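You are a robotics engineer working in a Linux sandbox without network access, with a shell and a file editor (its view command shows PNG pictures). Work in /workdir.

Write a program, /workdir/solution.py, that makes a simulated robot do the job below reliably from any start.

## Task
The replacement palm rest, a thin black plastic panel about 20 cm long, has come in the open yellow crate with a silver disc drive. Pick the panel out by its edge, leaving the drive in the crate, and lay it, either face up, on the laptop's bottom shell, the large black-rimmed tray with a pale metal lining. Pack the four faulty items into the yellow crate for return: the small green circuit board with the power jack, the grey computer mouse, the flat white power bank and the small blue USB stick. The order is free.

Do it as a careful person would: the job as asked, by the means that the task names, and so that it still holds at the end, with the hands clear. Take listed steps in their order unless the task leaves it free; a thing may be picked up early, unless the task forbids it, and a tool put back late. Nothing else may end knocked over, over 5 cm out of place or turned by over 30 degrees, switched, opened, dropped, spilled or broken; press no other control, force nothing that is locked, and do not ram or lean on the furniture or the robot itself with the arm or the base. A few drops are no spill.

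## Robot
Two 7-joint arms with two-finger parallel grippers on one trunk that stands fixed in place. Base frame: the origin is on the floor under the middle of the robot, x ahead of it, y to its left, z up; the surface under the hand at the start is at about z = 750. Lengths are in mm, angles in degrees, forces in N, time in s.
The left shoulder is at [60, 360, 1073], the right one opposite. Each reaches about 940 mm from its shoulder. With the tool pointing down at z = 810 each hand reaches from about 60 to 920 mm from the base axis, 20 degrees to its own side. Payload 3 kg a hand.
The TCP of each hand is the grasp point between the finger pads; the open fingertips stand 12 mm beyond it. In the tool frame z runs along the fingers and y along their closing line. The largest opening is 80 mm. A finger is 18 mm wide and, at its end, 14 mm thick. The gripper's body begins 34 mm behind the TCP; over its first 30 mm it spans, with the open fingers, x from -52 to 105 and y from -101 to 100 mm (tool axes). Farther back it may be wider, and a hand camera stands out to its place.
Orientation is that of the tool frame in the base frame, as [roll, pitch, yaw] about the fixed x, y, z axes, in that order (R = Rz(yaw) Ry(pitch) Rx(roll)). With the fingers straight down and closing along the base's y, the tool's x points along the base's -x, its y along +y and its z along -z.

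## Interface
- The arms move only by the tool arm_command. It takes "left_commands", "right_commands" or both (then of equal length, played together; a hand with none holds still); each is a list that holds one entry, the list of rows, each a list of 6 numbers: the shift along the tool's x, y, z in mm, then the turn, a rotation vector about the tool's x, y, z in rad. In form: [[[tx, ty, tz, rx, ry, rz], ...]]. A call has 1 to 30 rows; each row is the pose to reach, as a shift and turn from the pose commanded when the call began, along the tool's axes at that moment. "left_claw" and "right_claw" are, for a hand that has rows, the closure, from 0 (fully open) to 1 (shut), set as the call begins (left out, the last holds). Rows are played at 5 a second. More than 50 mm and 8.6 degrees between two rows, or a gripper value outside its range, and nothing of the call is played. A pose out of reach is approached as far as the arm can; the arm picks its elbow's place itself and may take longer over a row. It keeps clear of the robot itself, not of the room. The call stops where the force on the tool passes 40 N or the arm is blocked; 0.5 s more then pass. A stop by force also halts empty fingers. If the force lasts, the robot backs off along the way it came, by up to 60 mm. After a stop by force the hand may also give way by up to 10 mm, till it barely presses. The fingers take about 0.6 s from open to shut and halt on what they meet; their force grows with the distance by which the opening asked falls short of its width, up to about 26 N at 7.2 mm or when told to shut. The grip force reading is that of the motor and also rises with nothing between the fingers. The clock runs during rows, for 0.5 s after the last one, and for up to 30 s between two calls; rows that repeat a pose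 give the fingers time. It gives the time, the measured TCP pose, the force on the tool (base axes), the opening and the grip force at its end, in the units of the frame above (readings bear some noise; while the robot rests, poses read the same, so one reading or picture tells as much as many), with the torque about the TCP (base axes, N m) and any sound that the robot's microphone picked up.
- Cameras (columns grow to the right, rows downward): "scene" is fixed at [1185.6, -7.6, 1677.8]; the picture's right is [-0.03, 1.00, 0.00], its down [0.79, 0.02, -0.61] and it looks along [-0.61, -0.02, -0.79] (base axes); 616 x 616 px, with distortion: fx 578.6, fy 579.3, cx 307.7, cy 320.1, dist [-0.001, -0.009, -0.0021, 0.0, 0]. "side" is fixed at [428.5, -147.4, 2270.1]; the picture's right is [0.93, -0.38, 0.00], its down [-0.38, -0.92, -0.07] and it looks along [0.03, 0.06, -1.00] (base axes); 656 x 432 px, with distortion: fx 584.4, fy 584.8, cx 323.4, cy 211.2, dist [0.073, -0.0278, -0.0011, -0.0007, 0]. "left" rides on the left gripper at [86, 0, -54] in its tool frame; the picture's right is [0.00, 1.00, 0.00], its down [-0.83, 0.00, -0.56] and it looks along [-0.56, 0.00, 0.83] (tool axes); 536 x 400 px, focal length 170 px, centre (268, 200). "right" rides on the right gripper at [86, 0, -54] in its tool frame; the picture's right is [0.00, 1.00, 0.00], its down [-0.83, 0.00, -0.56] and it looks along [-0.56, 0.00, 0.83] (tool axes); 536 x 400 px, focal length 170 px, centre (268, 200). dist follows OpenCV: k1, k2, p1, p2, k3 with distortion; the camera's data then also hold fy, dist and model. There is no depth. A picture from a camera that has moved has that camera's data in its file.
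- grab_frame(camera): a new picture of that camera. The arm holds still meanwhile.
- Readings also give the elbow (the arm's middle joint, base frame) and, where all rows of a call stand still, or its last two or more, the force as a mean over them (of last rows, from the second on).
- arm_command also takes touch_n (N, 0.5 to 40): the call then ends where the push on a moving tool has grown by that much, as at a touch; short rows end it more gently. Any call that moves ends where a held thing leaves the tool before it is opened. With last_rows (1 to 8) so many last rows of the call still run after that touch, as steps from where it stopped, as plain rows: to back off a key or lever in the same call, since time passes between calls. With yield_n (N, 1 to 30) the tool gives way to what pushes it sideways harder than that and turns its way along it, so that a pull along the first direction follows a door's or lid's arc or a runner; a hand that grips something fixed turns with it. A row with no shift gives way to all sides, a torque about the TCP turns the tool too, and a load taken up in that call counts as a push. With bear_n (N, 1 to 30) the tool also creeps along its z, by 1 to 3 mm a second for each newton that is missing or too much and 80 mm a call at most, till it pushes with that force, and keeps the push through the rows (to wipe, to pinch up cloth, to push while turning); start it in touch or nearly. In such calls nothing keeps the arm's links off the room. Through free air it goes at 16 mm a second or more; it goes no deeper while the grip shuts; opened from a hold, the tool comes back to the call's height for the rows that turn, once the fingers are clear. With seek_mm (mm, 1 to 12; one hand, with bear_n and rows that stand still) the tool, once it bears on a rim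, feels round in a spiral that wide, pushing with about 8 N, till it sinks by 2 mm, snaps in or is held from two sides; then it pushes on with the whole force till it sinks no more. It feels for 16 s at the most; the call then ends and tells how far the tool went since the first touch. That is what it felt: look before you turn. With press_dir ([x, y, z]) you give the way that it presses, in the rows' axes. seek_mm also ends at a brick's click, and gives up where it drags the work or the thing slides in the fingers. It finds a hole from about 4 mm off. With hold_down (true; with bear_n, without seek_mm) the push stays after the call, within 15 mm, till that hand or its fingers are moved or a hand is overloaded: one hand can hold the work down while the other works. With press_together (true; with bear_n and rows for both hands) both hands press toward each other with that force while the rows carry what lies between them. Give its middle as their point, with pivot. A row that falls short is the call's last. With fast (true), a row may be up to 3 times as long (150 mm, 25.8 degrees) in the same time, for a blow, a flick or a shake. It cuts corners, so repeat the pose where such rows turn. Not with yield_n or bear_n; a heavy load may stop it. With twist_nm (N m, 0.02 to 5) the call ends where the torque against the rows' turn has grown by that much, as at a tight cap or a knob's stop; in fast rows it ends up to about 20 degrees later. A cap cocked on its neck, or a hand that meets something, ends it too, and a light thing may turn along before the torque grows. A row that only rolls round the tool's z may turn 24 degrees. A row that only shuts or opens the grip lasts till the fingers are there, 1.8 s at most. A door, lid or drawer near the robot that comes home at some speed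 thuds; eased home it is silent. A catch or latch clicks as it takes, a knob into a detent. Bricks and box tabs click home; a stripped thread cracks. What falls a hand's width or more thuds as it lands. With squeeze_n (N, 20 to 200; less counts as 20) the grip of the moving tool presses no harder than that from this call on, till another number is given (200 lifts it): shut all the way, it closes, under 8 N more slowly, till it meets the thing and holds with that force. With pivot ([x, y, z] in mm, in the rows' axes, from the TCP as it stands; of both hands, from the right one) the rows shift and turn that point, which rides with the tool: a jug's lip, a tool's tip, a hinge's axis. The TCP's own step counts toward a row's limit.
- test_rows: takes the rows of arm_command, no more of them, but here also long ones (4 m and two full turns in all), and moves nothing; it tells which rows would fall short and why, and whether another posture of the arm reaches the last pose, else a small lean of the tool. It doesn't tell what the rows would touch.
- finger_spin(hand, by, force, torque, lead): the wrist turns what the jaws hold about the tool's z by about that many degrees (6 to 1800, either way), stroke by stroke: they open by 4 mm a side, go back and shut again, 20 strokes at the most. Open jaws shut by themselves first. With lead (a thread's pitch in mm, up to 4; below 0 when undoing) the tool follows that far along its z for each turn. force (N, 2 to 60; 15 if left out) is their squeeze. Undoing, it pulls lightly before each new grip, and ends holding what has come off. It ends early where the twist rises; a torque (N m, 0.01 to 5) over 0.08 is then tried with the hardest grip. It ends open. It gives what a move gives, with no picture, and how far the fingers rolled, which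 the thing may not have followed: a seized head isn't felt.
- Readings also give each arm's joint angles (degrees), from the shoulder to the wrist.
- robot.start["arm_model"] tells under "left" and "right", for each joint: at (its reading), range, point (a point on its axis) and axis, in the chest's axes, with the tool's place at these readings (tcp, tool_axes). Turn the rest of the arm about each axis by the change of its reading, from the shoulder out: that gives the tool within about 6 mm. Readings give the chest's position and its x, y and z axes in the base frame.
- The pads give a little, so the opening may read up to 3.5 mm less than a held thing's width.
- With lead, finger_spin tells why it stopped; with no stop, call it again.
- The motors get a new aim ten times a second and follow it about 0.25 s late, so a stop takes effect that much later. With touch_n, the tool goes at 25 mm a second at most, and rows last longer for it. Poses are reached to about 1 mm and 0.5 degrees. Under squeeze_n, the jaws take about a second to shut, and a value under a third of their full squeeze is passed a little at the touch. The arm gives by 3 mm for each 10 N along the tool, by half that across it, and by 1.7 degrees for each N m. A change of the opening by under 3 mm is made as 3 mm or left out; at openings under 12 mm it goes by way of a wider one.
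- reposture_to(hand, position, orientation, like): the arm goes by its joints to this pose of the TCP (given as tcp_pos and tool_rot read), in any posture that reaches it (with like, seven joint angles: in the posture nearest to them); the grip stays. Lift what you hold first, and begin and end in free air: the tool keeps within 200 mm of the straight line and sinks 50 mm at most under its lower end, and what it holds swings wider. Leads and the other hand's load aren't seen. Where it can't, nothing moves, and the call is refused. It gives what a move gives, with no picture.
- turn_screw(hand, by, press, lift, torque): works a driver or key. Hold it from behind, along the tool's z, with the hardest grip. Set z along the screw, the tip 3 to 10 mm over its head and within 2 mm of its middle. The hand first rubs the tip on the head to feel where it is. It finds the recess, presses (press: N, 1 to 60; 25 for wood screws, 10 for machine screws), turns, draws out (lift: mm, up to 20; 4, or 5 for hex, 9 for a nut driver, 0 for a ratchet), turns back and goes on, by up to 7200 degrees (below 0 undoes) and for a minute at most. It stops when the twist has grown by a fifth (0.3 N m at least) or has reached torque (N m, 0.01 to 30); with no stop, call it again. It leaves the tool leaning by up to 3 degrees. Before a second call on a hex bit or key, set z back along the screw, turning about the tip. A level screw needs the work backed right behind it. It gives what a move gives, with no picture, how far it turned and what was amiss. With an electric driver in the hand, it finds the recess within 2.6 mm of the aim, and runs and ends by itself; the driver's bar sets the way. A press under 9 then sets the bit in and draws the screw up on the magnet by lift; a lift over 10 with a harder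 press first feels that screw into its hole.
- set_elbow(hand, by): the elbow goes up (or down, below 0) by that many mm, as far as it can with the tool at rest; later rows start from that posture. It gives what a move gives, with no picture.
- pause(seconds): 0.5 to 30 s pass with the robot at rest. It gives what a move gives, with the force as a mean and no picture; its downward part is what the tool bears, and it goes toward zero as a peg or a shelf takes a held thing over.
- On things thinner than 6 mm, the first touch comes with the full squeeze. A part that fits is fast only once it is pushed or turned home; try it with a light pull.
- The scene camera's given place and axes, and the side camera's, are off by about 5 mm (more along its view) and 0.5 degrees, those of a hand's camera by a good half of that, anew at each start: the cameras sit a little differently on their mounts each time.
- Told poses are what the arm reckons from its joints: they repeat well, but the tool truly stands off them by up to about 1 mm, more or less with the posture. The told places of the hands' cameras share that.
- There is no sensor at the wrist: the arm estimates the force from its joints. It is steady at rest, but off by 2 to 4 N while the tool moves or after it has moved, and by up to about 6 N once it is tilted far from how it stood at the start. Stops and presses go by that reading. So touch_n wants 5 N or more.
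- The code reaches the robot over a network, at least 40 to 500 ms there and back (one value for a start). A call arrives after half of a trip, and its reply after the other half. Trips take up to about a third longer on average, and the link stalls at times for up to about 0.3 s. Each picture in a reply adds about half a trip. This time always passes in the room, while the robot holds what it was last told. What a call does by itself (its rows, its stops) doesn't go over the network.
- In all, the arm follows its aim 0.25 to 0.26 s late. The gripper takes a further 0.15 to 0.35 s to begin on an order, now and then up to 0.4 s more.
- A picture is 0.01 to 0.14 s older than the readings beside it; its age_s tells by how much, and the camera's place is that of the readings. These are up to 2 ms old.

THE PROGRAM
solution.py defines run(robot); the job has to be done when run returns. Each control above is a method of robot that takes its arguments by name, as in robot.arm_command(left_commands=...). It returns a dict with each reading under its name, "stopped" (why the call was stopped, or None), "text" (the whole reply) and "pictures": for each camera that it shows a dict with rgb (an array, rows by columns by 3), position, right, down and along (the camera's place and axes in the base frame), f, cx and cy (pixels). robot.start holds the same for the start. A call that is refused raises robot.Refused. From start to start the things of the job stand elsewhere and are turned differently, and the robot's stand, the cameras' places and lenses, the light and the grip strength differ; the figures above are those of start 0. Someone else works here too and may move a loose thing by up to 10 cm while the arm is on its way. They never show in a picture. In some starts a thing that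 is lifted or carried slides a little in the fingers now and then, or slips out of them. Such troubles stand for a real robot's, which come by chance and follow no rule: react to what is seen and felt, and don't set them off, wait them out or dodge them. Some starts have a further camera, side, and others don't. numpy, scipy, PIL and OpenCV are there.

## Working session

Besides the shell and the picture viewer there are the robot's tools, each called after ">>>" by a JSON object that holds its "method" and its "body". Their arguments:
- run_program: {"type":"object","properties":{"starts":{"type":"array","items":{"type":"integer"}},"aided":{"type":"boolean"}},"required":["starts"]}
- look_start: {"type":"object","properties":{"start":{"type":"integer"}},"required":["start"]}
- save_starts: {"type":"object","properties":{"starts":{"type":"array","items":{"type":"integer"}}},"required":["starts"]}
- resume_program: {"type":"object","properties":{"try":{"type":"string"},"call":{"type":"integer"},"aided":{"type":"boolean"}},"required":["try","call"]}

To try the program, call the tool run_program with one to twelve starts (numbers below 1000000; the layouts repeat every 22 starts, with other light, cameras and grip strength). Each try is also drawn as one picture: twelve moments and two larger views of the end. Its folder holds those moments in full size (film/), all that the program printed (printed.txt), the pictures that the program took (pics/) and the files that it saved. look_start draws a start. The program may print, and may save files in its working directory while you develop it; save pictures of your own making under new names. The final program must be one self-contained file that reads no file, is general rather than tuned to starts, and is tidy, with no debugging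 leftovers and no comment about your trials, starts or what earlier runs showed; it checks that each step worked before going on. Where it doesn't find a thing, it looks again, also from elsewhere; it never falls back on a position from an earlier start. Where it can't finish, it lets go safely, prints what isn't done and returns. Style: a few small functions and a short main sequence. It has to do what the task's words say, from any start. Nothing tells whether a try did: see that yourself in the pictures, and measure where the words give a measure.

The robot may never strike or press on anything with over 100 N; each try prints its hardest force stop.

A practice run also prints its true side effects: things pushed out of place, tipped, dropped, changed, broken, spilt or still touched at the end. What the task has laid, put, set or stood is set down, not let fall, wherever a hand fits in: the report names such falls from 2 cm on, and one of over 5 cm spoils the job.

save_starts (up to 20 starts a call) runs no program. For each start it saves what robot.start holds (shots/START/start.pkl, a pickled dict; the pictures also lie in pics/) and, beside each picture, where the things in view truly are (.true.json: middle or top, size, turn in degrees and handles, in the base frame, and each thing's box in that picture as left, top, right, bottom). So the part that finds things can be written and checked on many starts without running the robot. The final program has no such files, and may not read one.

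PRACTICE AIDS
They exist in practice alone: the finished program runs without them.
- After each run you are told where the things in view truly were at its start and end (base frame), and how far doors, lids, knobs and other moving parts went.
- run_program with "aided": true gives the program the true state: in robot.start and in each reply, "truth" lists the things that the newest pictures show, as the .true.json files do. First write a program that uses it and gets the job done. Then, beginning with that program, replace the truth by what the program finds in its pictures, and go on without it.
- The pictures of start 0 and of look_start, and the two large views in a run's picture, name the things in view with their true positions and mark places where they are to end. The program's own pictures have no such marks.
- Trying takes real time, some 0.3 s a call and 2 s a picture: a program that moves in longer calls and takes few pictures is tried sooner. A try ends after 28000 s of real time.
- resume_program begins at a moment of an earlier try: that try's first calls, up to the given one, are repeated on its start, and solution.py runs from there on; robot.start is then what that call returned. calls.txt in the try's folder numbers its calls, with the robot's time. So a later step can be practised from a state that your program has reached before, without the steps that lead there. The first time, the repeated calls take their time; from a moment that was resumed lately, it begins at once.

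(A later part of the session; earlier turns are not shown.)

```bash
cd /workdir; dev/lg 032_start138 | tail -n +150 | cut -c1-220
```

```text
 274.9 359 #114 arm r 6 [400.7 188.2 796.9] [-180. -30. -140.] w 70.1 F [0.9, -2.3, 1] q [ 78 64 -36 67 37 90 0] 
 276.8 362 #115 arm r 4 [401.6 188.8 767.5] [-180. -30. -140.] w 70.1 F [-0.5, -1.4, 0.6] q [ 78 67 -37 66 39 89 -1] 
 279.2 364 #116 truth moved power jack board [387, 185, 757] -> [380, 174, 758] 34.0 0
 279.2 364 #116 arm r 6 [401.6 189. 767.2] [-180. -30. -140.] w 40.0 F [0.5, -3.1, 0.4] q [ 78 67 -37 66 39 89 -1] 
 279.2 364 #116 INHAND power jack board [18. 2.6 21.1] tilt 0
 279.2 364 #116 pick ('right', 40, ([-12.6, 2.9, -17.2, 8.1, 29.4, -29.5]))
 283.7 367 #117 arm r 19 [399.7 8.3 923.1] [ 180. -16. -100.] w 40.0 F [2, -0.7, 0.1] q [105 19 -56 126 9 57 -38] 
 283.7 368 #118 fit_crate [-0.7 2.8 0. 0. 0. 0.2] 24.5 [ 460. 23.5 -100. ] ([456, 24, 812], -100, 0)
 287.2 371 #119 truth moved power jack board [394, -14, 908] -> [371, 17, 781] -93.0 142
 287.2 371 #119 arm r 17 [400.9 8.8 858.9] [-180. -16. -100.] w 21.7 F [0.4, -0.3, 0.7] q [ 99 28 -50 126 18 51 -42] row 9 (right hand): the held thing left the tool; the commanded pose is n
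 287.2 371 #119 PRINT Setback: the right arm was stopped: row 9 (right hand): the held thing left the tool; the commanded pose is now the measured one
 289.1 372 #120 truth moved power jack board [371, 17, 781] -> [364, 23, 766] -101.0 161
 289.1 372 #120 truth moved usb stick [397, 58, 777] -> [408, 65, 776] 67.0 90
 289.1 372 #120 arm r 6 [400.9 8.8 858.9] [ 180. -16. -100.] w 21.7 F [0.4, -0.2, 0.8] q [ 99 28 -50 126 18 50 -42] 
 290.7 373 #121 arm r 4 [401.5 13. 919.6] [ 180. -16. -100.] w 21.7 F [1, 0.7, -0.3] q [103 20 -54 125 10 57 -38] 
 293.2 375 #122 arm r 6 [401.7 12.7 919.8] [ 180. -16. -100.] w 79.7 F [1.3, 0.6, -1.5] q [103 20 -54 125 10 57 -38] 
 295.9 377 #123 arm r 10 [ 401.9 14. 1239.6] [ 180. -16. -100.] w 79.7 F [0.8, -1.1, -0.9] q [106 0 -55 92 -8 102 -29] 
 300.0 380 #124 arm r 17 [ 329.7 -570.5 1242.3] [-180. -0. 180.] w 79.7 F [1.7, 0.6, 0.1] q [ 52 -74 -40 124 -44 117 15] 
 303.6 385 #125 arm l 14 [383.5 183.6 990.5] [180. -20. 180.] w 80.0 F [1.4, 1.5, 0.4] q [-10 -17 34 144 18 70 12] 
 303.6 386 #126 find_shape ('circuit board', ([341.6, 32.5, 750. , 103. ]), 0, ([364, 23, 766], -101, 161), 'pic', 34)
 305.3 387 #127 arm l 2 [414.1 149.6 990.2] [180. -20. 180.] w 80.0 F [1.8, 0.9, -0.2] q [-10 -8 36 137 14 69 18] 
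 305.3 388 #128 find_shape ('circuit board', ([341.4, 35.9, 750. , 96. ]), 0.02, ([364, 23, 766], -101, 161), 'pic', 35)
 308.3 390 #129 arm l 9 [414.7 450.9 989.5] [-180. -20. 180.] w 80.0 F [1.3, -1.3, 0.5] q [-27 -14 15 144 -1 69 -13] 
 308.3 392 #130 find_shape ('circuit board', ([212., 242., 750., -5.]), 0, ([364, 23, 766], -101, 161), 'pic', 36)
 312.0 394 #131 arm l 12 [674.2 150.7 988.6] [ 180. -20. -180.] w 80.0 F [2.5, 3.1, 0.1] q [-3 38 27 78 -9 87 24] 
 312.0 395 #132 find_shape ('circuit board', ([472., -58., 750., -5.]), 0, ([364, 23, 766], -101, 161), 'pic', 37)
 314.9 397 #133 arm l 8 [ 606. 168.3 1239.7] [180. -20. 180.] w 80.0 F [0.7, 0.5, -1] q [ -3 23 29 63 -2 115 24] 
 318.4 402 #134 arm l 14 [ 328.2 569.4 1241.5] [-180. -0. -180.] w 80.0 F [0.8, -1.5, 0.9] q [-28 -39 -6 129 -4 90 -33] 
 322.1 407 #135 arm r 15 [ 413.9 -149.7 991.1] [ 180. -20. -180.] w 79.7 F [0, -1, 0.5] q [105 -30 -75 137 -18 70 46] 
 322.1 408 #136 find_shape ('circuit board', ([ 392.6, -345.9, 750. , 110. ]), 0, ([364, 23, 766], -101, 161), 'pic', 38)
 325.4 411 #137 arm r 10 [ 415.4 -150.2 1310.2] [180. -20. 180.] w 79.7 F [0.2, -1.3, -1.4] q [103 -28 -57 94 -8 115 50] 
 328.5 414 #138 rep r 0 [ 329.6 -570. 1309.7] [-180. 0. 180.] w 79.7 F [0.9, -0.5, -2.3] q [ 23 -48 -33 115 -25 106 -8] like [ 40. -65. -40. 126. -38. 109. 7.] 
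 329.7 415 #139 arm r 2 [ 330.4 -570. 1240.4] [-180. 0. 180.] w 79.7 F [1, -0.4, -0.5] q [ 21 -53 -35 127 -28 98 -6] 
 333.0 417 #140 arm l 13 [676.3 452.3 991.2] [ 179. -20. -180.] w 80.0 F [-0.4, 1.6, -0.2] q [-15 30 10 86 -7 84 -4] 
 333.0 418 #141 find_shape ('circuit board', ([701., 594., 750., -1.]), 0.04, ([364, 23, 766], -101, 161), 'pic', 39)
 336.0 422 #142 arm l 8 [ 627.4 446.3 1239.8] [ 180. -20. -180.] w 80.0 F [2, 0.8, -0.7] q [-14 20 9 64 -6 116 -6] 
 338.7 424 #143 arm l 10 [ 330.5 569.2 1239.5] [-180. 0. -180.] w 80.0 F [0.6, 0.2, -1.3] q [-28 -39 -6 130 -4 89 -33] 
 342.9 427 #144 arm r 18 [ 672.5 -148.3 991.4] [-180. -20. -180.] w 79.7 F [-0.3, -0.6, 0.3] q [ 38 38 -28 78 21 89 7] 
 342.9 429 #145 find_shape ('circuit board', ([716.7, -92.7, 750. , 170. ]), 0, ([364, 23, 766], -101, 161), 'pic', 40)
 346.7 430 #146 arm r 12 [ 414.2 -449.2 987.4] [180. -20. 180.] w 79.7 F [-0.2, 0.5, 0.3] q [ 31 -18 -43 144 -16 71 0] 
 346.7 431 #147 find_shape ('circuit board', ([ 212., -658., 750., -5.]), 0, ([364, 23, 766], -101, 161), 'pic', 41)
 349.5 434 #148 arm r 8 [ 674.9 -449.5 989.7] [ 180. -20. -180.] w 79.7 F [0.8, 0.1, -0.2] q [ 22 36 -39 86 17 86 -19] 
 349.5 435 #149 find_shape ('circuit board', ([ 692.7, -409.3, 750. , 90. ]), 0, ([364, 23, 766], -101, 161), 'pic', 42)
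 354.0 438 #150 arm r 16 [447.1 27.8 987.1] [-180. -26. -180.] w 79.7 F [1.2, -0.8, -1] q [ 61 18 -24 107 22 79 28] 
 354.0 439 #151 find_shape ('circuit board', ([ 368.9, 22.1, 754. , -100.1]), 0.46, ([364, 23, 766], -101, 161), 'pic', 43)
 354.0 439 #151 find_shape ('circuit board', ([ 368.9, 22.1, 770. , -100.1]), 0.35, ([364, 23, 766], -101, 161), 'pic', 43)
 354.0 439 #151 find_shape ('circuit board', ([ 368.4, 19.2, 790. , -100.1]), 0.25, ([364, 23, 766], -101, 161), 'pic', 43)
 354.0 439 #151 see_packed ('circuit board', True)
 357.0 442 #152 arm r 8 [ 448.9 26.5 1240.3] [-180. -26. 180.] w 79.7 F [0.8, -2.3, -1.4] q [ 60 15 -26 75 22 114 38] 
 361.2 445 #153 arm r 18 [ 331.1 -570. 1239.7] [ 180. 0. -180.] w 79.7 F [0.4, 2.1, 1.6] q [ 38 -63 -40 126 -37 107 5] 
 363.9 448 #154 arm l 10 [528.6 525. 990.2] [ 180. -20. -180.] w 80.0 F [1.5, -0.3, 0.9] q [-21 8 4 119 -7 73 -14] 
 363.9 448 #155 find_shape ('power bank', ([543.1, 527.5, 750. , 99. ]), 0.97, ([541, 528, 758], -171, 0), 'pic', 44)
 363.9 450 #155 best_ways (180, 15, ((28.9), 16.8, 'left'))
 369.6 453 #156 arm l 13 [540.4 544.8 980.4] [180. 12. 99.] w 80.0 F [0, 0.9, -1] q [ -27 3 3 129 15 52 -115] 
 371.9 455 #157 arm l 8 [539.4 545.2 796.6] [-180. 12. 99.] w 80.0 F [0.5, 0.5, -0.1] q [ -30 25 7 131 18 28 -120] 
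 371.9 456 #158 find_shape ('power bank', ([539.9, 529. , 750. , 98. ]), 0.75, ([541, 528, 758], -171, 0), 'pic', 45)
 374.1 457 #159 arm l 4 [540.4 545.2 766.4] [180. 12. 99.] w 80.0 F [1.2, 1.2, -0.2] q [ -30 30 8 130 18 25 -121] 
 376.4 459 #160 arm l 6 [540.3 545.1 766.3] [-180. 12. 99.] w 67.9 F [1.7, 1.5, 0] q [ -30 30 8 130 18 25 -121] 
 376.4 459 #160 INHAND power bank [-15.3 0. 11.6] tilt 0
 376.4 459 #160 pick ('left', 68, ([ -17.8, 0. , -16.3, -18.3, -0.2, -179. ]))
 380.3 463 #161 truth moved power bank [543, 528, 758] -> [503, 277, 842] 179.0 17
 380.3 463 #161 arm l 16 [502.1 290. 855.2] [179. -5. 90.] w 67.9 F [1.3, 1.4, -2.7] q [ 2 8 7 148 -14 25 -69] 
 384.0 467 #162 arm l 15 [461.8 32.8 958.4] [180. -22. 80.] w 67.9 F [-0.7, 1.2, -2.3] q [ 22 11 24 122 -25 64 -40] 
 384.0 468 #163 fit_crate [ 0.2 -2.7 0. 0. 0. -0.1] 23.5 [ 455.9 23.7 -100.2] ([456, 24, 812], -100, 0)
 391.6 475 #164 truth moved power bank [460, 24, 942] -> [459, 25, 791] 169.0 14
 391.6 475 #164 arm l 24 [461. 39.1 804.1] [180. 1. 80.] w 67.6 F [1.5, 0.6, 2.1] q [ 10 26 25 133 -25 25 -44] 
 394.3 477 #165 truth moved power bank [459, 25, 791] -> [458, 24, 782] 170.0 6
 394.3 477 #165 arm l 6 [460.6 39.3 804.1] [180. 1. 80.] w 77.8 F [0.8, 0.8, -0.1] q [ 10 26 25 133 -25 25 -44] 
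 397.3 478 #166 arm l 12 [460. 32.5 957.9] [180. -22. 80.] w 77.8 F [-0.6, 2.4, 0.1] q [ 22 11 24 122 -25 64 -40] 
 399.2 479 #167 arm l 6 [459.9 32.4 957.7] [180. -22. 80.] w 77.8 F [-0.7, 2.4, 0.2] q [ 22 11 24 122 -25 64 -40] 
 400.1 480 #168 arm l 1 [460.4 32.7 990.1] [180. -22. 80.] w 77.8 F [-1.8, 1, -0.4] q [ 21 8 24 120 -23 68 -42] 
 401.0 481 #169 arm l 1 [430.5 15. 990.4] [-180. -26. 80.] w 77.8 F [0.6, 2.2, 0.1] q [ 24 9 26 119 -24 73 -38] 
 401.0 482 #170 find_shape ('power bank', ([ 458.3, 18.3, 754. , -101.1]), 0.95, ([458, 24, 782], 170, 6), 'pic', 47)
 401.0 482 #170 find_shape ('power bank', ([ 457.7, 20.5, 770. , -100.1]), 0.96, ([458, 24, 782], 170, 6), 'pic', 47)
 401.0 482 #170 find_shape ('power bank', ([457.5, 19.5, 790. , -99.1]), 0.7, ([458, 24, 782], 170, 6), 'pic', 47)
 401.0 482 #170 see_packed ('power bank', True)
 404.1 484 #171 arm l 8 [ 429.4 14.9 1240.3] [-180. -26. 80.] w 77.8 F [-0.6, 0.6, -0.4] q [ 25 1 27 92 -20 105 -50] 
 408.1 486 #172 arm l 17 [ 330.1 569.5 1239.9] [ 180. 0. -180.] w 77.8 F [0.2, 0.9, -0.3] q [-11 -41 -18 129 -12 90 -24] 
 410.8 488 #173 arm r 10 [ 396.7 -365.8 989.7] [-180. -20. 180.] w 79.7 F [0.1, -1.2, 0.1] q [ 61 -36 -59 147 -26 77 24] 
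 410.8 488 #174 find_shape ('mouse', ([ 409. , -365.7, 750. , 106. ]), 0.74, ([405, -365, 769], 15, 0), 'pic', 48)
 410.8 489 #174 find_shape ('mouse', ([ 401.2, -367.2, 750. , 115. ]), 0.36, ([405, -365, 769], 15, 0), 'pic', 48)
 410.8 490 #174 best_ways (300, 66, ((27.3), 15.1, 'left'))
 415.1 493 #175 arm r 8 [ 395.9 -366.4 1239.8] [180. -20. 180.] w 79.7 F [0.6, -1.1, -1.5] q [ 60 -40 -42 116 -17 113 26] 
 417.1 494 #176 arm r 7 [ 331. -569.6 1240.7] [ 180. -0. -180.] w 79.7 F [1.6, 0.9, -0.6] q [ 45 -68 -41 125 -40 112 10] 
 420.6 496 #177 arm l 14 [ 367.1 106.4 1110.3] [-178. 6. 143.] w 77.8 F [0.2, 2.3, -1.4] q [ 17 -34 19 145 14 62 -9] 
 424.1 498 #178 arm l 14 [ 407.5 -355.9 983. ] [-180. 12. 106.] w 77.8 F [1.3, 1, -0.5] q [ 45 49 30 67 -23 58 0] 
 426.2 500 #179 arm l 7 [ 406.4 -357. 819.6] [180. 12. 106.] w 77.8 F [1.2, 1.8, -1.3] q [ 46 62 26 68 -29 44 3] 
 426.2 500 #180 find_shape ('mouse', ([ 410.9, -387. , 750. , 107. ]), 0.29, ([405, -365, 769], 15, 0), 'pic', 49)
 429.4 502 #181 arm l 7 [ 406.1 -356.1 765.2] [-180. 12. 106.] w 77.8 F [0.6, 0.9, 1.2] q [ 47 68 25 65 -30 41 2] 
 431.6 504 #182 truth moved computer mouse [405, -365, 769] -> [410, -364, 769] 15.0 1
 431.6 504 #182 arm l 6 [ 406.1 -356.2 765.6] [-180. 12. 106.] w 57.7 F [-0.2, 0.5, 1.5] q [ 47 68 25 65 -30 41 2] 
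 431.6 504 #182 INHAND computer mouse [-9.1 1.6 -1.5] tilt 1
 431.6 504 #182 pick ('left', 60, ([ -10. , 0.1, -15.6, -19.1, -0.5, -178.7]))
 434.4 506 #183 truth moved computer mouse [410, -364, 769] -> [479, -244, 769] -12.0 0
 434.4 506 #183 arm l 20 [ 452.3 -203.6 888.3] [179. 7. 96.] w 41.9 F [1.6, 1.4, -1.2] q [ 26 39 33 100 -25 42 -15] row 10 (left hand): the held thing left the tool; the commanded pose is no
 434.4 506 #183 PRINT Setback: the left arm was stopped: row 10 (left hand): the held thing left the tool; the commanded pose is now the measured one
 436.3 507 #184 arm l 6 [ 452.1 -203.8 888.1] [179. 7. 96.] w 41.9 F [1.4, 1.5, -1] q [ 26 39 33 100 -25 42 -15] 
 437.4 508 #185 arm l 2 [ 452.2 -201.7 919.7] [179. 7. 96.] w 41.9 F [1, 1.1, -1.2] q [ 24 36 35 100 -23 45 -16] 
 439.6 509 #186 arm l 6 [ 451.7 -201.8 920.2] [179. 7. 96.] w 79.7 F [0.8, 1.1, -0.7] q [ 24 36 35 100 -23 45 -16] 
 442.5 511 #187 arm l 10 [ 451.9 -201.9 1240.4] [179. 7. 96.] w 79.7 F [0.5, 1.1, 0.4] q [ 27 26 40 66 -14 87 -22] 
 447.7 515 #188 arm l 23 [ 330.1 570.7 1239.2] [-180. -0. -180.] w 79.7 F [-1.4, 0.8, -0.2] q [-22 -39 -11 129 -7 90 -30] 
 450.4 517 #189 arm r 10 [ 396.2 -366.8 989. ] [-180. -20. 180.] w 79.7 F [1.7, -1.3, 1.7] q [ 69 -45 -66 146 -34 82 32] 
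 450.4 517 #190 find_shape ('mouse', ([ 481.3, -247.3, 750. , 75. ]), 0.44, ([479, -244, 769], -12, 0), 'pic', 50)
 450.4 517 #190 find_shape ('mouse', ([ 462. , -254.5, 750. , 73. ]), 0.35, ([479, -244, 769], -12, 0), 'pic', 50)
 452.8 519 #191 arm r 5 [ 470. -246.2 991.4] [ 180. -20. -180.] w 79.7 F [1.4, -2, 1.1] q [ 99 -31 -81 132 -23 75 35] 
 452.8 520 #192 find_shape ('mouse', ([ 482.1, -245.5, 750. , 78. ]), 0.74, ([479, -244, 769], -12, 0), 'pic', 51)
 452.8 520 #192 find_shape ('mouse', ([ 489.5, -249.1, 750. , 84. ]), 0.37, ([479, -244, 769], -12, 0), 'pic', 51)
 452.8 520 #192 best_ways (300, 15, ((21.0), 13.9, 'left'))
 456.3 522 #193 arm r 8 [ 469. -247. 1239.8] [ 180. -20. -180.] w 79.7 F [-0.1, -0.1, -0.3] q [ 93 -31 -61 103 -15 109 37] 
 459.2 524 #194 arm r 11 [ 331. -570.4 1241.3] [ 180. -0. -180.] w 79.7 F [2.3, 1.4, -0.4] q [ 56 -76 -40 123 -46 120 18] 
 463.2 526 #195 arm l 13 [ 409.2 152.7 1103.5] [176. -8. 128.] w 79.7 F [1.6, 2.2, -0.6] q [ 6 -25 25 136 4 72 -26] 
 466.5 529 #196 arm l 12 [ 483.6 -232.5 979.5] [-180. -15. 78.] w 79.7 F [-0.2, 1.9, 1.5] q [ 38 52 34 58 -35 89 -33] 
 469.3 530 #197 arm l 7 [ 485.5 -232.8 819.7] [-180. -15. 78.] w 79.7 F [-1.2, 0.6, 0.7] q [ 39 62 30 62 -38 75 -30] 
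 469.3 531 #198 find_shape ('mouse', ([ 477.1, -254.6, 750. , 76. ]), 0.53, ([479, -244, 769], -12, 0), 'pic', 52)
 472.5 533 #199 arm l 7 [ 484.5 -233.8 766.1] [180. -15. 78.] w 79.7 F [-0.7, 2, 2.5] q [ 41 68 28 60 -39 72 -29] 
 474.8 535 #200 truth moved computer mouse [479, -244, 769] -> [483, -245, 769] -12.0 4
 474.8 535 #200 arm l 6 [ 484.5 -233.8 766.1] [180. -15. 78.] w 56.4 F [-0.4, 1.9, 2.6] q [ 41 68 28 60 -39 72 -29] 
 474.8 535 #200 INHAND computer mouse [-10.1 0.9 -5.7] tilt 4
 474.8 535 #200 pick ('left', 60, ([-11.9, 0.1, -16.1, -23.8, -0.4, 178.4]))
 478.8 539 #201 arm l 17 [460.9 35.1 915.2] [-180. -16. 80.] w 56.4 F [-0.2, -0.3, 0] q [ 4 16 39 126 -28 55 -38] 
 478.8 539 #202 fit_crate [-0.3 -0.3 0. 0. 0. 0.1] 36.7 [ 457. 23.9 -100. ] ([456, 24, 812], -100, 0)
 484.6 544 #203 truth moved computer mouse [459, 23, 918] -> [459, 24, 812] -10.0 4
 484.6 544 #203 arm l 15 [459.9 35.6 808.9] [180. -16. 80.] w 56.4 F [-1.6, 1.3, 1.4] q [ 10 29 31 125 -42 46 -27] row 15 (left hand) TOUCH
 485.5 545 #204 arm l 1 [459.9 35.6 808.9] [180. -16. 80.] w 56.4 F [-1.6, 1.5, 1.5] q [ 10 29 31 125 -42 46 -27] 
 487.8 547 #205 truth moved computer mouse [459, 24, 812] -> [458, 21, 809] -10.0 6
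 487.8 547 #205 arm l 6 [459.9 35.6 808.1] [-180. -16. 80.] w 66.3 F [-1.8, 0.5, 1.4] q [ 10 29 31 125 -42 46 -28] 
 489.8 548 #206 arm l 7 [460.5 34.6 914.7] [-180. -16. 80.] w 66.3 F [-1.6, 1.8, 0.4] q [ 6 15 38 126 -28 55 -37] 
 492.1 550 #207 arm l 6 [460.4 34.3 914.7] [-180. -16. 80.] w 80.0 F [-1.9, 1.9, 1] q [ 6 15 38 126 -28 55 -37] 
 493.4 551 #208 arm l 3 [460.5 34.8 990.9] [180. -16. 80.] w 80.0 F [-0.6, 0.2, -1.5] q [ 4 6 40 124 -20 62 -45] 
 494.6 551 #209 arm l 2 [430.1 15.1 989.9] [-180. -26. 80.] w 80.0 F [-1.1, 2.2, 1.3] q [ 10 10 42 120 -27 73 -35] 
 494.6 552 #210 find_shape ('mouse', ([459.3, 13.2, 754. , -96.1]), 0.44, ([458, 21, 809], -10, 6), 'pic', 54)
 494.6 552 #210 find_shape ('mouse', ([471.3, 18.2, 754. , -98.1]), 0.35, ([458, 21, 809], -10, 6), 'pic', 54)
 494.6 552 #210 find_shape ('mouse', ([460.5, 20.1, 770. , -99.1]), 0.52, ([458, 21, 809], -10, 6), 'pic', 54)
 494.6 552 #210 find_shape ('mouse', ([ 474.8, 31.8, 770. , -100.1]), 0.37, ([458, 21, 809], -10, 6), 'pic', 54)
 494.6 552 #210 find_shape ('mouse', ([458.2, 20.3, 790. , 76.9]), 0.5, ([458, 21, 809], -10, 6), 'pic', 54)
 494.6 552 #210 find_shape ('mouse', ([ 470.7, 31.5, 790. , -100.1]), 0.38, ([458, 21, 809], -10, 6), 'pic', 54)
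 494.6 552 #210 see_packed ('mouse', True)
 497.9 554 #211 arm l 8 [ 429.4 15.1 1239.9] [180. -26. 80.] w 80.0 F [-1.2, 2.9, -0.1] q [ 10 1 42 92 -20 104 -50] 
 502.0 557 #212 arm l 17 [ 330.4 569.7 1239.9] [-180. 0. 180.] w 80.0 F [-0.3, -0.8, 0.9] q [-26 -39 -8 129 -5 89 -32] 
```

```bash
cd /workdir; cat src/e_arm.py src/h_main.py
```

```text
# ---------------------------------------------------------------- the arms

DOWN = spin(Y, 180)  # fingers down, closing along y, the camera toward -x
BENCH = block([-400, -1500, 600], [1500, 1500, TABLE])
LINK = [block([-55] * 3, [55] * 3)]
CLEAR, HOVER, HIGH, WRIST_REACH = 920, 980, 1120, 685


def hand(opening):
    """The gripper, its camera and the wrist as blocks in the tool's frame."""
    parts = [block([-22, -102, -60], [22, 102, -34]), block([-31, -102, -100], [31, 102, -50]), block([-45, -45, -290], [45, 45, -105]),
             block([-52, -20, -87], [0, 20, -45]), block([75, -20, -100], [110, 20, -50]),
             block([0, -15, -105], [52, 15, -83]), block([52, -15, -105], [75, 15, -75])]
    for side in (-1, 1):
        parts += [block([-9, side * opening / 2, -8], [9, side * (opening / 2 + 15), 12]),
                  block([-10, side * (opening / 2 + 4), -34], [10, side * (opening / 2 + 27), -8])]
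    return parts


class Chain:
    """The kinematics of one arm."""

    def __init__(self, start, name):
        model, chest = start['arm_model'][name], pose(start['chest position'], np.transpose(start['chest axes']))
        self.zero, (self.low, self.high) = np.array(model['at']), np.transpose(model['range'])
        self.points, self.axes = apply(chest, model['point']), unit(model['axis'] @ chest[:3, :3].T)
        self.tool = chest @ pose(model['tcp'], np.transpose(model['tool_axes']))
        self.side = side = np.sign(self.points[0, 1])
        self.robot = [block([-220, -30, 700], [-160, 40, 2000]), block([-20, -side * 290, 700], [130, -side * 430, 1000]),
                      block([-40, -side * 250, 1000], [160, -side * 470, 1450]), block([160, -side * 450, 1220], [450, -side * 700, 1600])]
        self.pedestal = block([-20, side * 280, 700], [140, side * 440, 1150])

    def forward(self, joints):
        """The tool's pose, and a point on each joint's axis and that axis."""
        links = pose(self.points) @ spin(self.axes, joints - self.zero) @ pose(-self.points)
        for j in range(1, 7):
            links[..., j, :, :] = links[..., j - 1, :, :] @ links[..., j, :, :]
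        points, axes = ((links[..., :3, :3] @ vectors[..., None])[..., 0] for vectors in (self.points, self.axes))
        return links[..., 6, :, :] @ self.tool, points + links[..., :3, 3], axes

    def lift(self, joints, rise):
        """The shift that takes the hand up by that much, and as far toward the shoulder as the arm's reach then demands."""
        points, rise = self.forward(joints)[1], np.maximum(rise, 0)
        arm = points[4] - points[1]
        beyond = (norm(arm[:2]) - np.sqrt(WRIST_REACH ** 2 - (arm[2] + rise) ** 2)).clip(0)
        return pose(np.multiply.outer(rise, Z) - np.multiply.outer(beyond, unit(arm * [1, 1, 0])))

    def step(self, joints, target, pull=0):
        """The least change of the joints toward a pose, with a pull away from their limits where the pose leaves it free."""
        tool, points, axes = self.forward(joints)
        turns = np.cross(tool[..., :3, :3], target[..., :3, :3], axis=-2).sum(-1) / 2
        error = np.degrees(np.concatenate([(target - tool)[..., :3, 3] / 300, turns], -1))[..., None]
        slopes = np.concatenate([np.cross(axes, tool[..., None, :3, 3] - points) / 300, axes], -1)
        jacobian = slopes.swapaxes(-1, -2)
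        drift = -pull * ((2 * joints - self.high - self.low) / (self.high - self.low))[..., None] ** 3
        change = drift + slopes @ np.linalg.solve(jacobian @ slopes + 1e-3 * np.eye(6), error - jacobian @ drift)
        return np.clip(joints + change[..., 0].clip(-30, 30), self.low, self.high)

    def postures(self, targets):
        """For each pose, several attempts at joint angles that reach it."""
        joints = self.zero + np.random.default_rng(0).uniform(-1, 1, (12, 7)) * [50, 30, 50, 15, 130, 60, 150]
        joints = joints.clip(self.low, self.high)
        for target in np.moveaxis(blend(self.forward(joints)[0], targets[:, None], 14), 2, 0):
            joints = self.step(joints + 0 * target[..., 0, :1], target, 8)
        return self.step(self.step(joints, targets[:, None]), targets[:, None])

    def strain(self, joints, paths, solids):
        """How awkward it is to follow each path from its joint angles, infinite if it can't be done; and the last angles."""
        track = []
        for target in paths.swapaxes(0, 1):
            joints = self.step(self.step(joints, target), target)
            track.append(joints)
        track = np.stack(track, 1)
        tools, points, axes = self.forward(track)
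        margin = np.minimum(track - self.low - [0, 0, 0, 15, 0, 42, 0], self.high - track).min((1, 2))
        able = (margin > 8) & (abs(tools - paths)[..., :3, :].max((1, 2, 3)) < 1)
        elbow, wrist, bulge = points[able, ::2, 3], points[able, ::2, 4], -70 * self.side * axes[able, ::2, 5]
        forearm = 0.75 * wrist + 0.25 * elbow
        links = pose(np.stack([wrist, wrist + bulge, forearm, forearm + bulge, 0.5 * (wrist + elbow), elbow], -2))
        room = np.full(len(paths), -1.0)
        room[able] = np.minimum.reduce([clearance(links, LINK, solids + self.robot).min((1, 2)),
                                        clearance(links[:, :, 0], LINK, [self.pedestal]).min(1),
                                        clearance(tools[able, ::2], hand(80), self.robot + [self.pedestal]).min(1)])
        travel = abs(np.diff(track, axis=1)).max(2)
        cost = 0.5 * (28 - margin).clip(0) + 0.3 * (50 - room) + 0.02 * travel.sum(1) + (travel - 14).clip(0).sum(1)
        cost += 0.03 * (1250 - points[:, :, 3, 2].min(1)).clip(0) + 0.2 * (abs(track[..., 2]).max(1) - 60).clip(0)
        return np.where(room > 10, cost, np.inf), joints


class Arm:
    """One arm of the robot, with its gripper and its camera."""

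    def __init__(self, robot, name):
        self.robot, self.name, self.state = robot, name, robot.start
        self.chain, self.mount = Chain(robot.start, name), np.zeros(6)
        self.side, self.other, self.way_back, self.claw, self.doubt = self.chain.side, None, None, 80, 0

    def reading(self, key):
        return np.array(self.state[f'{self.name}_{key}'])

    @property
    def pose(self):
        return pose(self.reading('tcp_pos'), Rotation.from_euler('xyz', self.reading('tool_rot'), degrees=True).as_matrix())

    @property
    def width(self):
        return float(self.reading('gripper_width'))

    def command(self, poses, claw=None, **options):
        if claw is not None:
            self.claw, options[f'{self.name}_claw'] = claw, 1 - claw / 80
        rows = offset(self.pose, poses) * np.repeat([1, np.radians(1)], 3)
        self.state = self.robot.arm_command(**{f'{self.name}_commands': [rows.tolist()]}, **options)

    def follow(self, keys, step=35, angle=7, **options):
        """Move through the poses; it is a setback to be stopped or to fall short."""
        path = path_through([self.pose, *keys], step, angle)[1:]
        for poses in np.array_split(path, 1 + len(path) // 25):
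            self.command(poses, **options)
            if self.state['stopped']:
                kind = Slip if 'left the tool' in self.state['stopped'] else Setback
                raise kind(f"the {self.name} arm was stopped: {self.state['stopped']}")
            if np.any(abs(offset(self.pose, poses[-1])) > [8, 8, 8, 4, 4, 4]):
                raise Setback(f'the {self.name} arm fell short')

    def nearest(self, path):
        return norm(offset(path, self.pose), axis=1).argmin()

    def feel(self, keys):
        """Move gently through the poses; tells whether the hand touched something, twice in one place."""
        path, stops = path_through([self.pose, *keys], 8, 3), []
        while len(stops) < 2 or len(stops) < 6 and norm(offset(*stops[-2:])) > 2.5:
            try:
                self.follow(path[min(self.nearest(path) + 1, len(path) - 1):], 12, 5, touch_n=6)
                return False
            except Setback:
                if 'as was asked' not in (self.state['stopped'] or ''):
                    raise
                stops.append(self.pose)
        return True

    def grip(self, opening):
        """Open or shut the fingers to that width; gives the width that they come to."""
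        self.command(np.array([self.pose] * 6), claw=opening)
        return self.width

    def lifted(self, height):
        return self.chain.lift(self.reading('joint angles'), height - self.pose[2, 3]) @ self.pose

    def ratings(self, paths, solids):
        """For each path: the cost of the arm's best way to it and along it, and the posture to take, if it needs a new one."""
        count, joints = len(paths), self.reading('joint angles')
        top = self.lifted(paths[:, 0, 2, 3])
        ways = np.concatenate([blend(self.pose, top, 8), blend(top, paths[:, 0], 24)], 1)
        detour, arrivals = self.chain.strain(np.tile(joints, (count, 1)), ways, [])
        postures = np.concatenate([arrivals[:, None], self.chain.postures(paths[:, 0])], 1)
        cost = np.c_[0.3 * detour, 8 + 0.03 * abs(postures[:, 1:] - joints).max(2)]
        able = np.isfinite(cost) & (abs(self.chain.forward(postures)[0] - paths[:, :1]).max((2, 3)) < 1)
        cost[~able] = np.inf
        cost[able] += self.chain.strain(postures[able], paths[np.nonzero(able)[0]], solids)[0]
        return [(row.min(), options[row.argmin()] if row.argmin() else None) for row, options in zip(cost, postures)]

    def travel(self, target, posture):
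        """Go high over the bench to a pose: straight, or by way of a new posture."""
        high = target if posture is None else self.chain.lift(posture, max(70, HIGH - target[2, 3])) @ target
        if high[2, 3] > self.pose[2, 3] + 3:
            self.follow([self.lifted(high[2, 3])])
        if posture is not None:
            angles = Rotation.from_matrix(high[:3, :3]).as_euler('xyz', degrees=True)
            try:
                self.state = self.robot.reposture_to(hand=self.name, position=high[:3, 3].tolist(), orientation=angles.tolist(), like=posture.tolist())
            except self.robot.Refused as refusal:
                raise Setback(f'the {self.name} arm has no way: {refusal}')
        self.follow([target])

    def park(self):
        rest = shift(330, self.side * 570, 1240) @ DOWN
        if norm(offset(self.pose, rest)) > 10:
            self.travel(rest, self.ratings(rest[None, None], [])[0][1])

    def let_go(self):
        """Set down whatever the hand holds, back along its way or else straight below, and draw the hand clear."""
        holding = self.claw < 80 and self.grip(self.claw) > self.claw + 4
        if holding:
            back = [shift(z=TABLE + 15 - self.pose[2, 3]) @ self.pose] if self.way_back is None else self.way_back[self.nearest(self.way_back):]
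            with contextlib.suppress(Setback):
                self.follow([self.pose, *back[:-1]], 25)
                self.feel(back[-1:])
            self.grip(min(self.width + 16, 80))
        if holding or self.pose[2, 3] < CLEAR:
            self.follow([self.pose @ shift(z=-15), raised(self.pose @ shift(z=-15), CLEAR)], 20)
        if self.claw < 80:
            self.grip(80)

    def picture(self):
        return self.robot.grab_frame(camera=self.name)['pictures'][self.name]

    def view(self, shade=1):
        return View(self.picture(), self.mount, shade)


def evened(paths):
    """Paths of different lengths as one array, each held at its end."""
    length = max(map(len, paths))
    return np.array([path[np.arange(length).clip(0, len(path) - 1)] for path in paths])


def best_ways(arms, paths, costs, solids, sequel=None):
    """The paths that one of the arms can follow, as (cost, number of the path, arm), the best first;
    sequel gives the cost of what that arm then has to do."""
    ways, order = [], [n for n in np.argsort(costs) if np.isfinite(costs[n])]
    while order and not (ways and ways[0][0] < costs[order[0]] + 8):
        batch, order = order[:24], order[24:]
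        for arm in arms:
            ratings = arm.ratings(evened([paths[n] for n in batch]), solids)
            ways += [(costs[n] + cost + (sequel(arm, n) if sequel else 0), n, arm) for n, (cost, _) in zip(batch, ratings) if np.isfinite(cost)]
        ways = sorted((way for way in ways if np.isfinite(way[0])), key=lambda way: way[0])
    return ways


def approach(arms, paths, costs, solids, sequel=None):
    """Bring an arm to the beginning of the best path that it can follow; gives the arm and the number of the path."""
    costs = costs + arms[0].doubt * np.random.default_rng(arms[0].doubt).random(len(costs))
    for _, n, arm in best_ways(arms, paths, costs, solids, sequel)[:6]:
        arm.other.park()
        try:
            arm.travel(paths[n][0], arm.ratings(paths[n][None], solids)[0][1])
            if np.isfinite(arm.chain.strain(arm.reading('joint angles')[None], paths[n][None], solids)[0][0]):
                return arm, n
        except Setback:
            if arm.state['stopped']:
                raise
    raise NoWay('no arm can get there')


def viewpoints(target, distance, elevation, azimuth):
    """Tool poses whose camera looks at the target from that distance, that far down and in that direction."""
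    aim = pose(target) @ spin(Z, azimuth) @ spin(Y, np.asarray(elevation) - 56.0) @ DOWN
    return aim @ pose(-distance * np.array([-0.56, 0, 0.83]) - [86, 0, -54])


def aim(arm, target, distance, elevation, azimuth):
    """Point the arm's camera at the target, as nearly in the given way as the arm can."""
    more, aside = combinations([0, -10, 8, -20, -28], [0, -20, 20, -45, 45])
    poses = raised(viewpoints(target, distance, elevation + more, azimuth + aside), 990)
    approach([arm], poses[:, None], 0.6 * abs(more) + 0.4 * abs(aside), [BENCH])

# ---------------------------------------------------------------- looking for things

def survey(arms, scene):
    """Look the bench over, calibrating the hand cameras on the way, and note where things seem to be."""
    views = []
    for arm in arms:
        pictures = [arm.robot.start['pictures'][arm.name]]
        for x, y, distance, elevation, azimuth in ((450, 330, 450, 84, 0), (720, 120, 400, 62, -15), (450, 40, 420, 76, -30)):
            aim(arm, [x, arm.side * y, TABLE], distance, elevation, arm.side * azimuth)
            pictures.append(arm.picture())
        arm.mount = camera_mount(pictures)
        views += [View(picture, arm.mount) for picture in pictures[1:]]
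    scene.crate, support = find_crate(views)
    if support < 4:
        raise Setback('the crate is not to be seen')
    for shape in (SHELL, *ITEMS):
        plane, span = (shift(780, 0, TABLE), (220, 250)) if shape is SHELL else (shift(480, 0, TABLE), (300, 680))
        place, score = find_shape(views, shape, plane, span, scene.outside)
        if score > 0.8 * shape.sure:
            scene.places[shape] = place
    place, score = find_shape(views, DRIVE, scene.crate, (260, 300), lambda points: scene.outside(points) & (points[..., 0] < 560))
    if score > 1.7 * DRIVE.sure:
        scene.places[DRIVE] = place


def look(arm, target, distance, elevation, azimuth, shade=1):
    """A list with the view of the target from about there, or an empty one if the arm can't get there."""
    try:
        aim(arm, target, distance, elevation, azimuth)
        return [arm.view(shade)]
    except Setback:
        if arm.state['stopped']:
            raise
        return []


def locate_crate(arms, scene):
    """Find the crate from several sides, and from others if need be; gives the views."""
    for aside in (0, 25, -25):
        views = [view for arm in arms for distance, elevation, azimuth in ((320, 66, 10), (320, 80, -50), (340, 56, -95))
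                 for view in look(arm, apply(scene.crate, 100 * Z), distance, elevation, arm.side * azimuth + aside)]
        crate, support = find_crate(views) if len(views) > 1 else (None, 0)
        if support > 8:
            scene.crate = crate
            return views
    raise Setback('the crate is not to be seen')


def check_crate(arm, scene):
    """Make sure from above that the crate is still in its place; gives the move that corrects that place."""
    crate, support = fit_crate([arm.view()], scene.crate)
    if support > 8 and np.all(abs(offset(scene.crate, crate)) < [10, 12, 1, 1, 1, 4]):
        return blend(scene.crate, crate, 2)[0] @ inv(scene.crate)
    if arm.doubt < 2:
        raise Setback('the crate has moved')
    return np.eye(4)


def upper_face(panel):
    return panel @ (shift(z=PANEL_THICK) if panel[2, 2] > 0 else spin(X, 180))


def locate_panel(arms, scene):
    """Find the panel on, in or at the crate, and the drive on it; tells whether the panel is there."""
    views = locate_crate(arms[::-1], scene)
    panel, support = find_panel(views, scene.crate)
    if abs(panel[2, 2]) < 0.99:
        face = upper_face(panel)
        for arm in arms:
            views += look(arm, face[:3, 3], 280, 58, np.degrees(np.arctan2(-face[1, 2], -face[0, 2])) - 20 * arm.side)
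        panel, support = find_panel(views, scene.crate)
    if support < 22 or gap_to_crate(scene.crate, panel[None])[0] > 22:
        return False
    place, score = find_shape(views, DRIVE, upper_face(panel), (50, 50), angles=range(0, 90, 3))
    scene.panel, scene.drive = panel, place if score > DRIVE.sure else None
    return True


def search(arms, scene, shape, spot):
    """Look at one spot of the bench for a flat thing; gives its likeliest place there, the score and its shape."""
    views = look(arms[int(spot[1] < scene.crate[1, 3])], [*spot, TABLE], 250 + shape.length / 2, 76, 0)
    limit = scene.places[SHELL][0, 3] - 30 if shape in ITEMS and SHELL in scene.places else np.inf
    if not views:
        return None, 0, shape
    return find_lying(views, shape, shift(*spot, TABLE), (200, 200), lambda points: scene.outside(points) & (points[..., 0] < limit))


def locate(arms, scene, shape, expected, looks=9):
    """Look for a flat thing where it was or is expected, and then at ever farther spots; gives the shape it is found in, if any."""
    for lie in (shape, ON_ITS_SIDE.get(shape)):
        expected = scene.places.pop(lie, expected)
    spots = grid([420, 680], [-450, -150, 150, 450]).reshape(-1, 2)
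    for spot in [expected[:2, 3], *spots[np.argsort(norm(spots - expected[:2, 3], axis=1))]][:looks]:
        place, score, lie = search(arms, scene, shape, spot)
        if score > 0.6 * shape.sure and norm(place[:2, 3] - spot) > (100 if lie is shape and score > 1.3 * shape.sure else 30):
            place, score, lie = search(arms, scene, shape, place[:2, 3])
        if score > shape.sure:
            scene.places[lie] = place
            return lie
    return None


def locate_lying_panel(arms, scene, looks):
    """Look for the panel on the shell, then on the bench; unless it lies well, find just how it lies. Tells whether it was seen."""
    if not locate(arms, scene, PALM_REST, scene.places[SHELL], looks):
        return False
    scene.panel, scene.drive = scene.places.pop(PALM_REST), None
    if scene.panel_is_laid():
        return True
    spot, arm = scene.panel[:3, 3], min(arms, key=lambda arm: arm.pose[2, 3])
    views = [view for elevation, azimuth in ((80, 0), (62, -55), (62, 55)) for view in look(arm, spot, 300, elevation, azimuth)]
    scene.panel, support = find_fallen_panel(views, scene.crate, spot[:2]) if len(views) > 1 else (None, 0)
    return support > 35


def see_packed(arms, scene, shape):
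    """Look into the crate for a thing, from a second side if need be, and note where it lies; tells whether it is there."""
    arm = min(arms, key=lambda arm: arm.pose[2, 3])
    for azimuth in (np.degrees(np.arctan2(-arm.pose[1, 0], -arm.pose[0, 0])), 0):
        views = look(arm, apply(scene.crate, [0, -25, 20]), 290, 82, azimuth, CRATE_SHADE)
        finds = [find_lying(views, shape, scene.crate @ shift(z=level), (50, 100)) for level in (4, 20, 40) if views]
        place, score, lie = max(finds, key=lambda find: find[1], default=(None, 0, shape))
        if score > 0.85 * shape.sure:
            place = inv(scene.crate) @ place
            place[2, 3] = level_under(place[:3, 3], scene.packed.values())
            scene.packed[shape] = lie.solid(place)
            return True
    return False


# ---------------------------------------------------------------- the job

def fetch_panel(arms, scene):
    """Take the panel to the shell, after making the drive safe if it leans on the panel outside the crate."""
    outside, lying = scene.outside(scene.panel[:3, 3]), abs(scene.panel[2, 2]) > 0.8
    if outside and lying and scene.drive is None:
        with contextlib.suppress(NoWay):
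            return shift_panel(arms, scene)
    if outside and not lying and scene.drive is not None and not scene.beside:
        with contextlib.suppress(NoWay):
            prop_drive(arms, scene)
        if not locate_panel(arms, scene):
            raise Setback('the panel is not to be seen')
    arm, grip = take_panel(arms, scene)
    lay_panel(arm, scene, grip)


def move_panel(arms, scene):
    """Get the panel onto the shell, from wherever it is by now."""
    if SHELL not in scene.places and not locate(arms, scene, SHELL, shift(300) @ scene.crate):
        raise Setback('the shell is not to be seen')
    if not (scene.panel_taken and locate_lying_panel(arms, scene, 2) or locate_panel(arms, scene) or locate_lying_panel(arms, scene, 9)):
        raise Setback('the panel is not to be seen')
    if not scene.panel_is_laid():
        fetch_panel(arms, scene)
        if not (locate_lying_panel(arms, scene, 1) and scene.panel_is_laid()):
            raise Setback('the panel is not seen lying well on the shell')


def check_drive(arms, scene):
    locate_crate([arms[int(scene.crate[1, 3] < 0)]], scene)
    if not see_packed(arms, scene, DRIVE):
        print('The drive is not seen lying in the crate; it is left where it is.')


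def pack(arms, scene, shape):
    """Get a thing into the crate; it may be there already, if it has slipped out over it."""
    if arms[0].doubt:
        locate_crate([min(arms, key=lambda arm: arm.pose[2, 3])], scene)
    if lie := locate(arms, scene, shape, scene.crate):
        try:
            arm, path = pick(arms, scene, lie)
        except NoWay:
            drag(arms, scene, lie)
            raise Setback(f'the {shape.name} had to be drawn into the open first')
        stow(arm, scene, lie, path)
    if not see_packed(arms, scene, shape):
        raise Setback(f'the {shape.name} is not seen in the crate')


def attempt(job, arms, *details):
    """Try a job several times, with ever more variety in the choice of ways; tells whether it was done."""
    doubts = [0, 1, 1, 1, 8, 16, 24]
    for _ in range(14):
        for arm in arms:
            arm.doubt = doubts[0]
        try:
            job(arms, *details)
            return True
        except Setback as setback:
            print(f'Setback: {setback}')
            doubts = doubts if isinstance(setback, Slip) else doubts[1:]
        for arm in arms:
            with contextlib.suppress(Setback):
                arm.let_go()
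        if not doubts:
            break
    return False


def run(robot):
    arms, scene = [Arm(robot, 'left'), Arm(robot, 'right')], Scene()
    arms[0].other, arms[1].other = arms[::-1]
    if not attempt(survey, arms, scene):
        print('Not done: anything, as the crate was not found.')
        return
    if not attempt(move_panel, arms, scene):
        print('Not done: laying the panel on the shell.')
    attempt(check_drive, arms, scene)
    for shape in ITEMS:
        if not attempt(pack, arms, scene, shape):
            print(f'Not done: packing the {shape.name}.')
    for arm in arms:
        with contextlib.suppress(Setback):
            arm.park()
```

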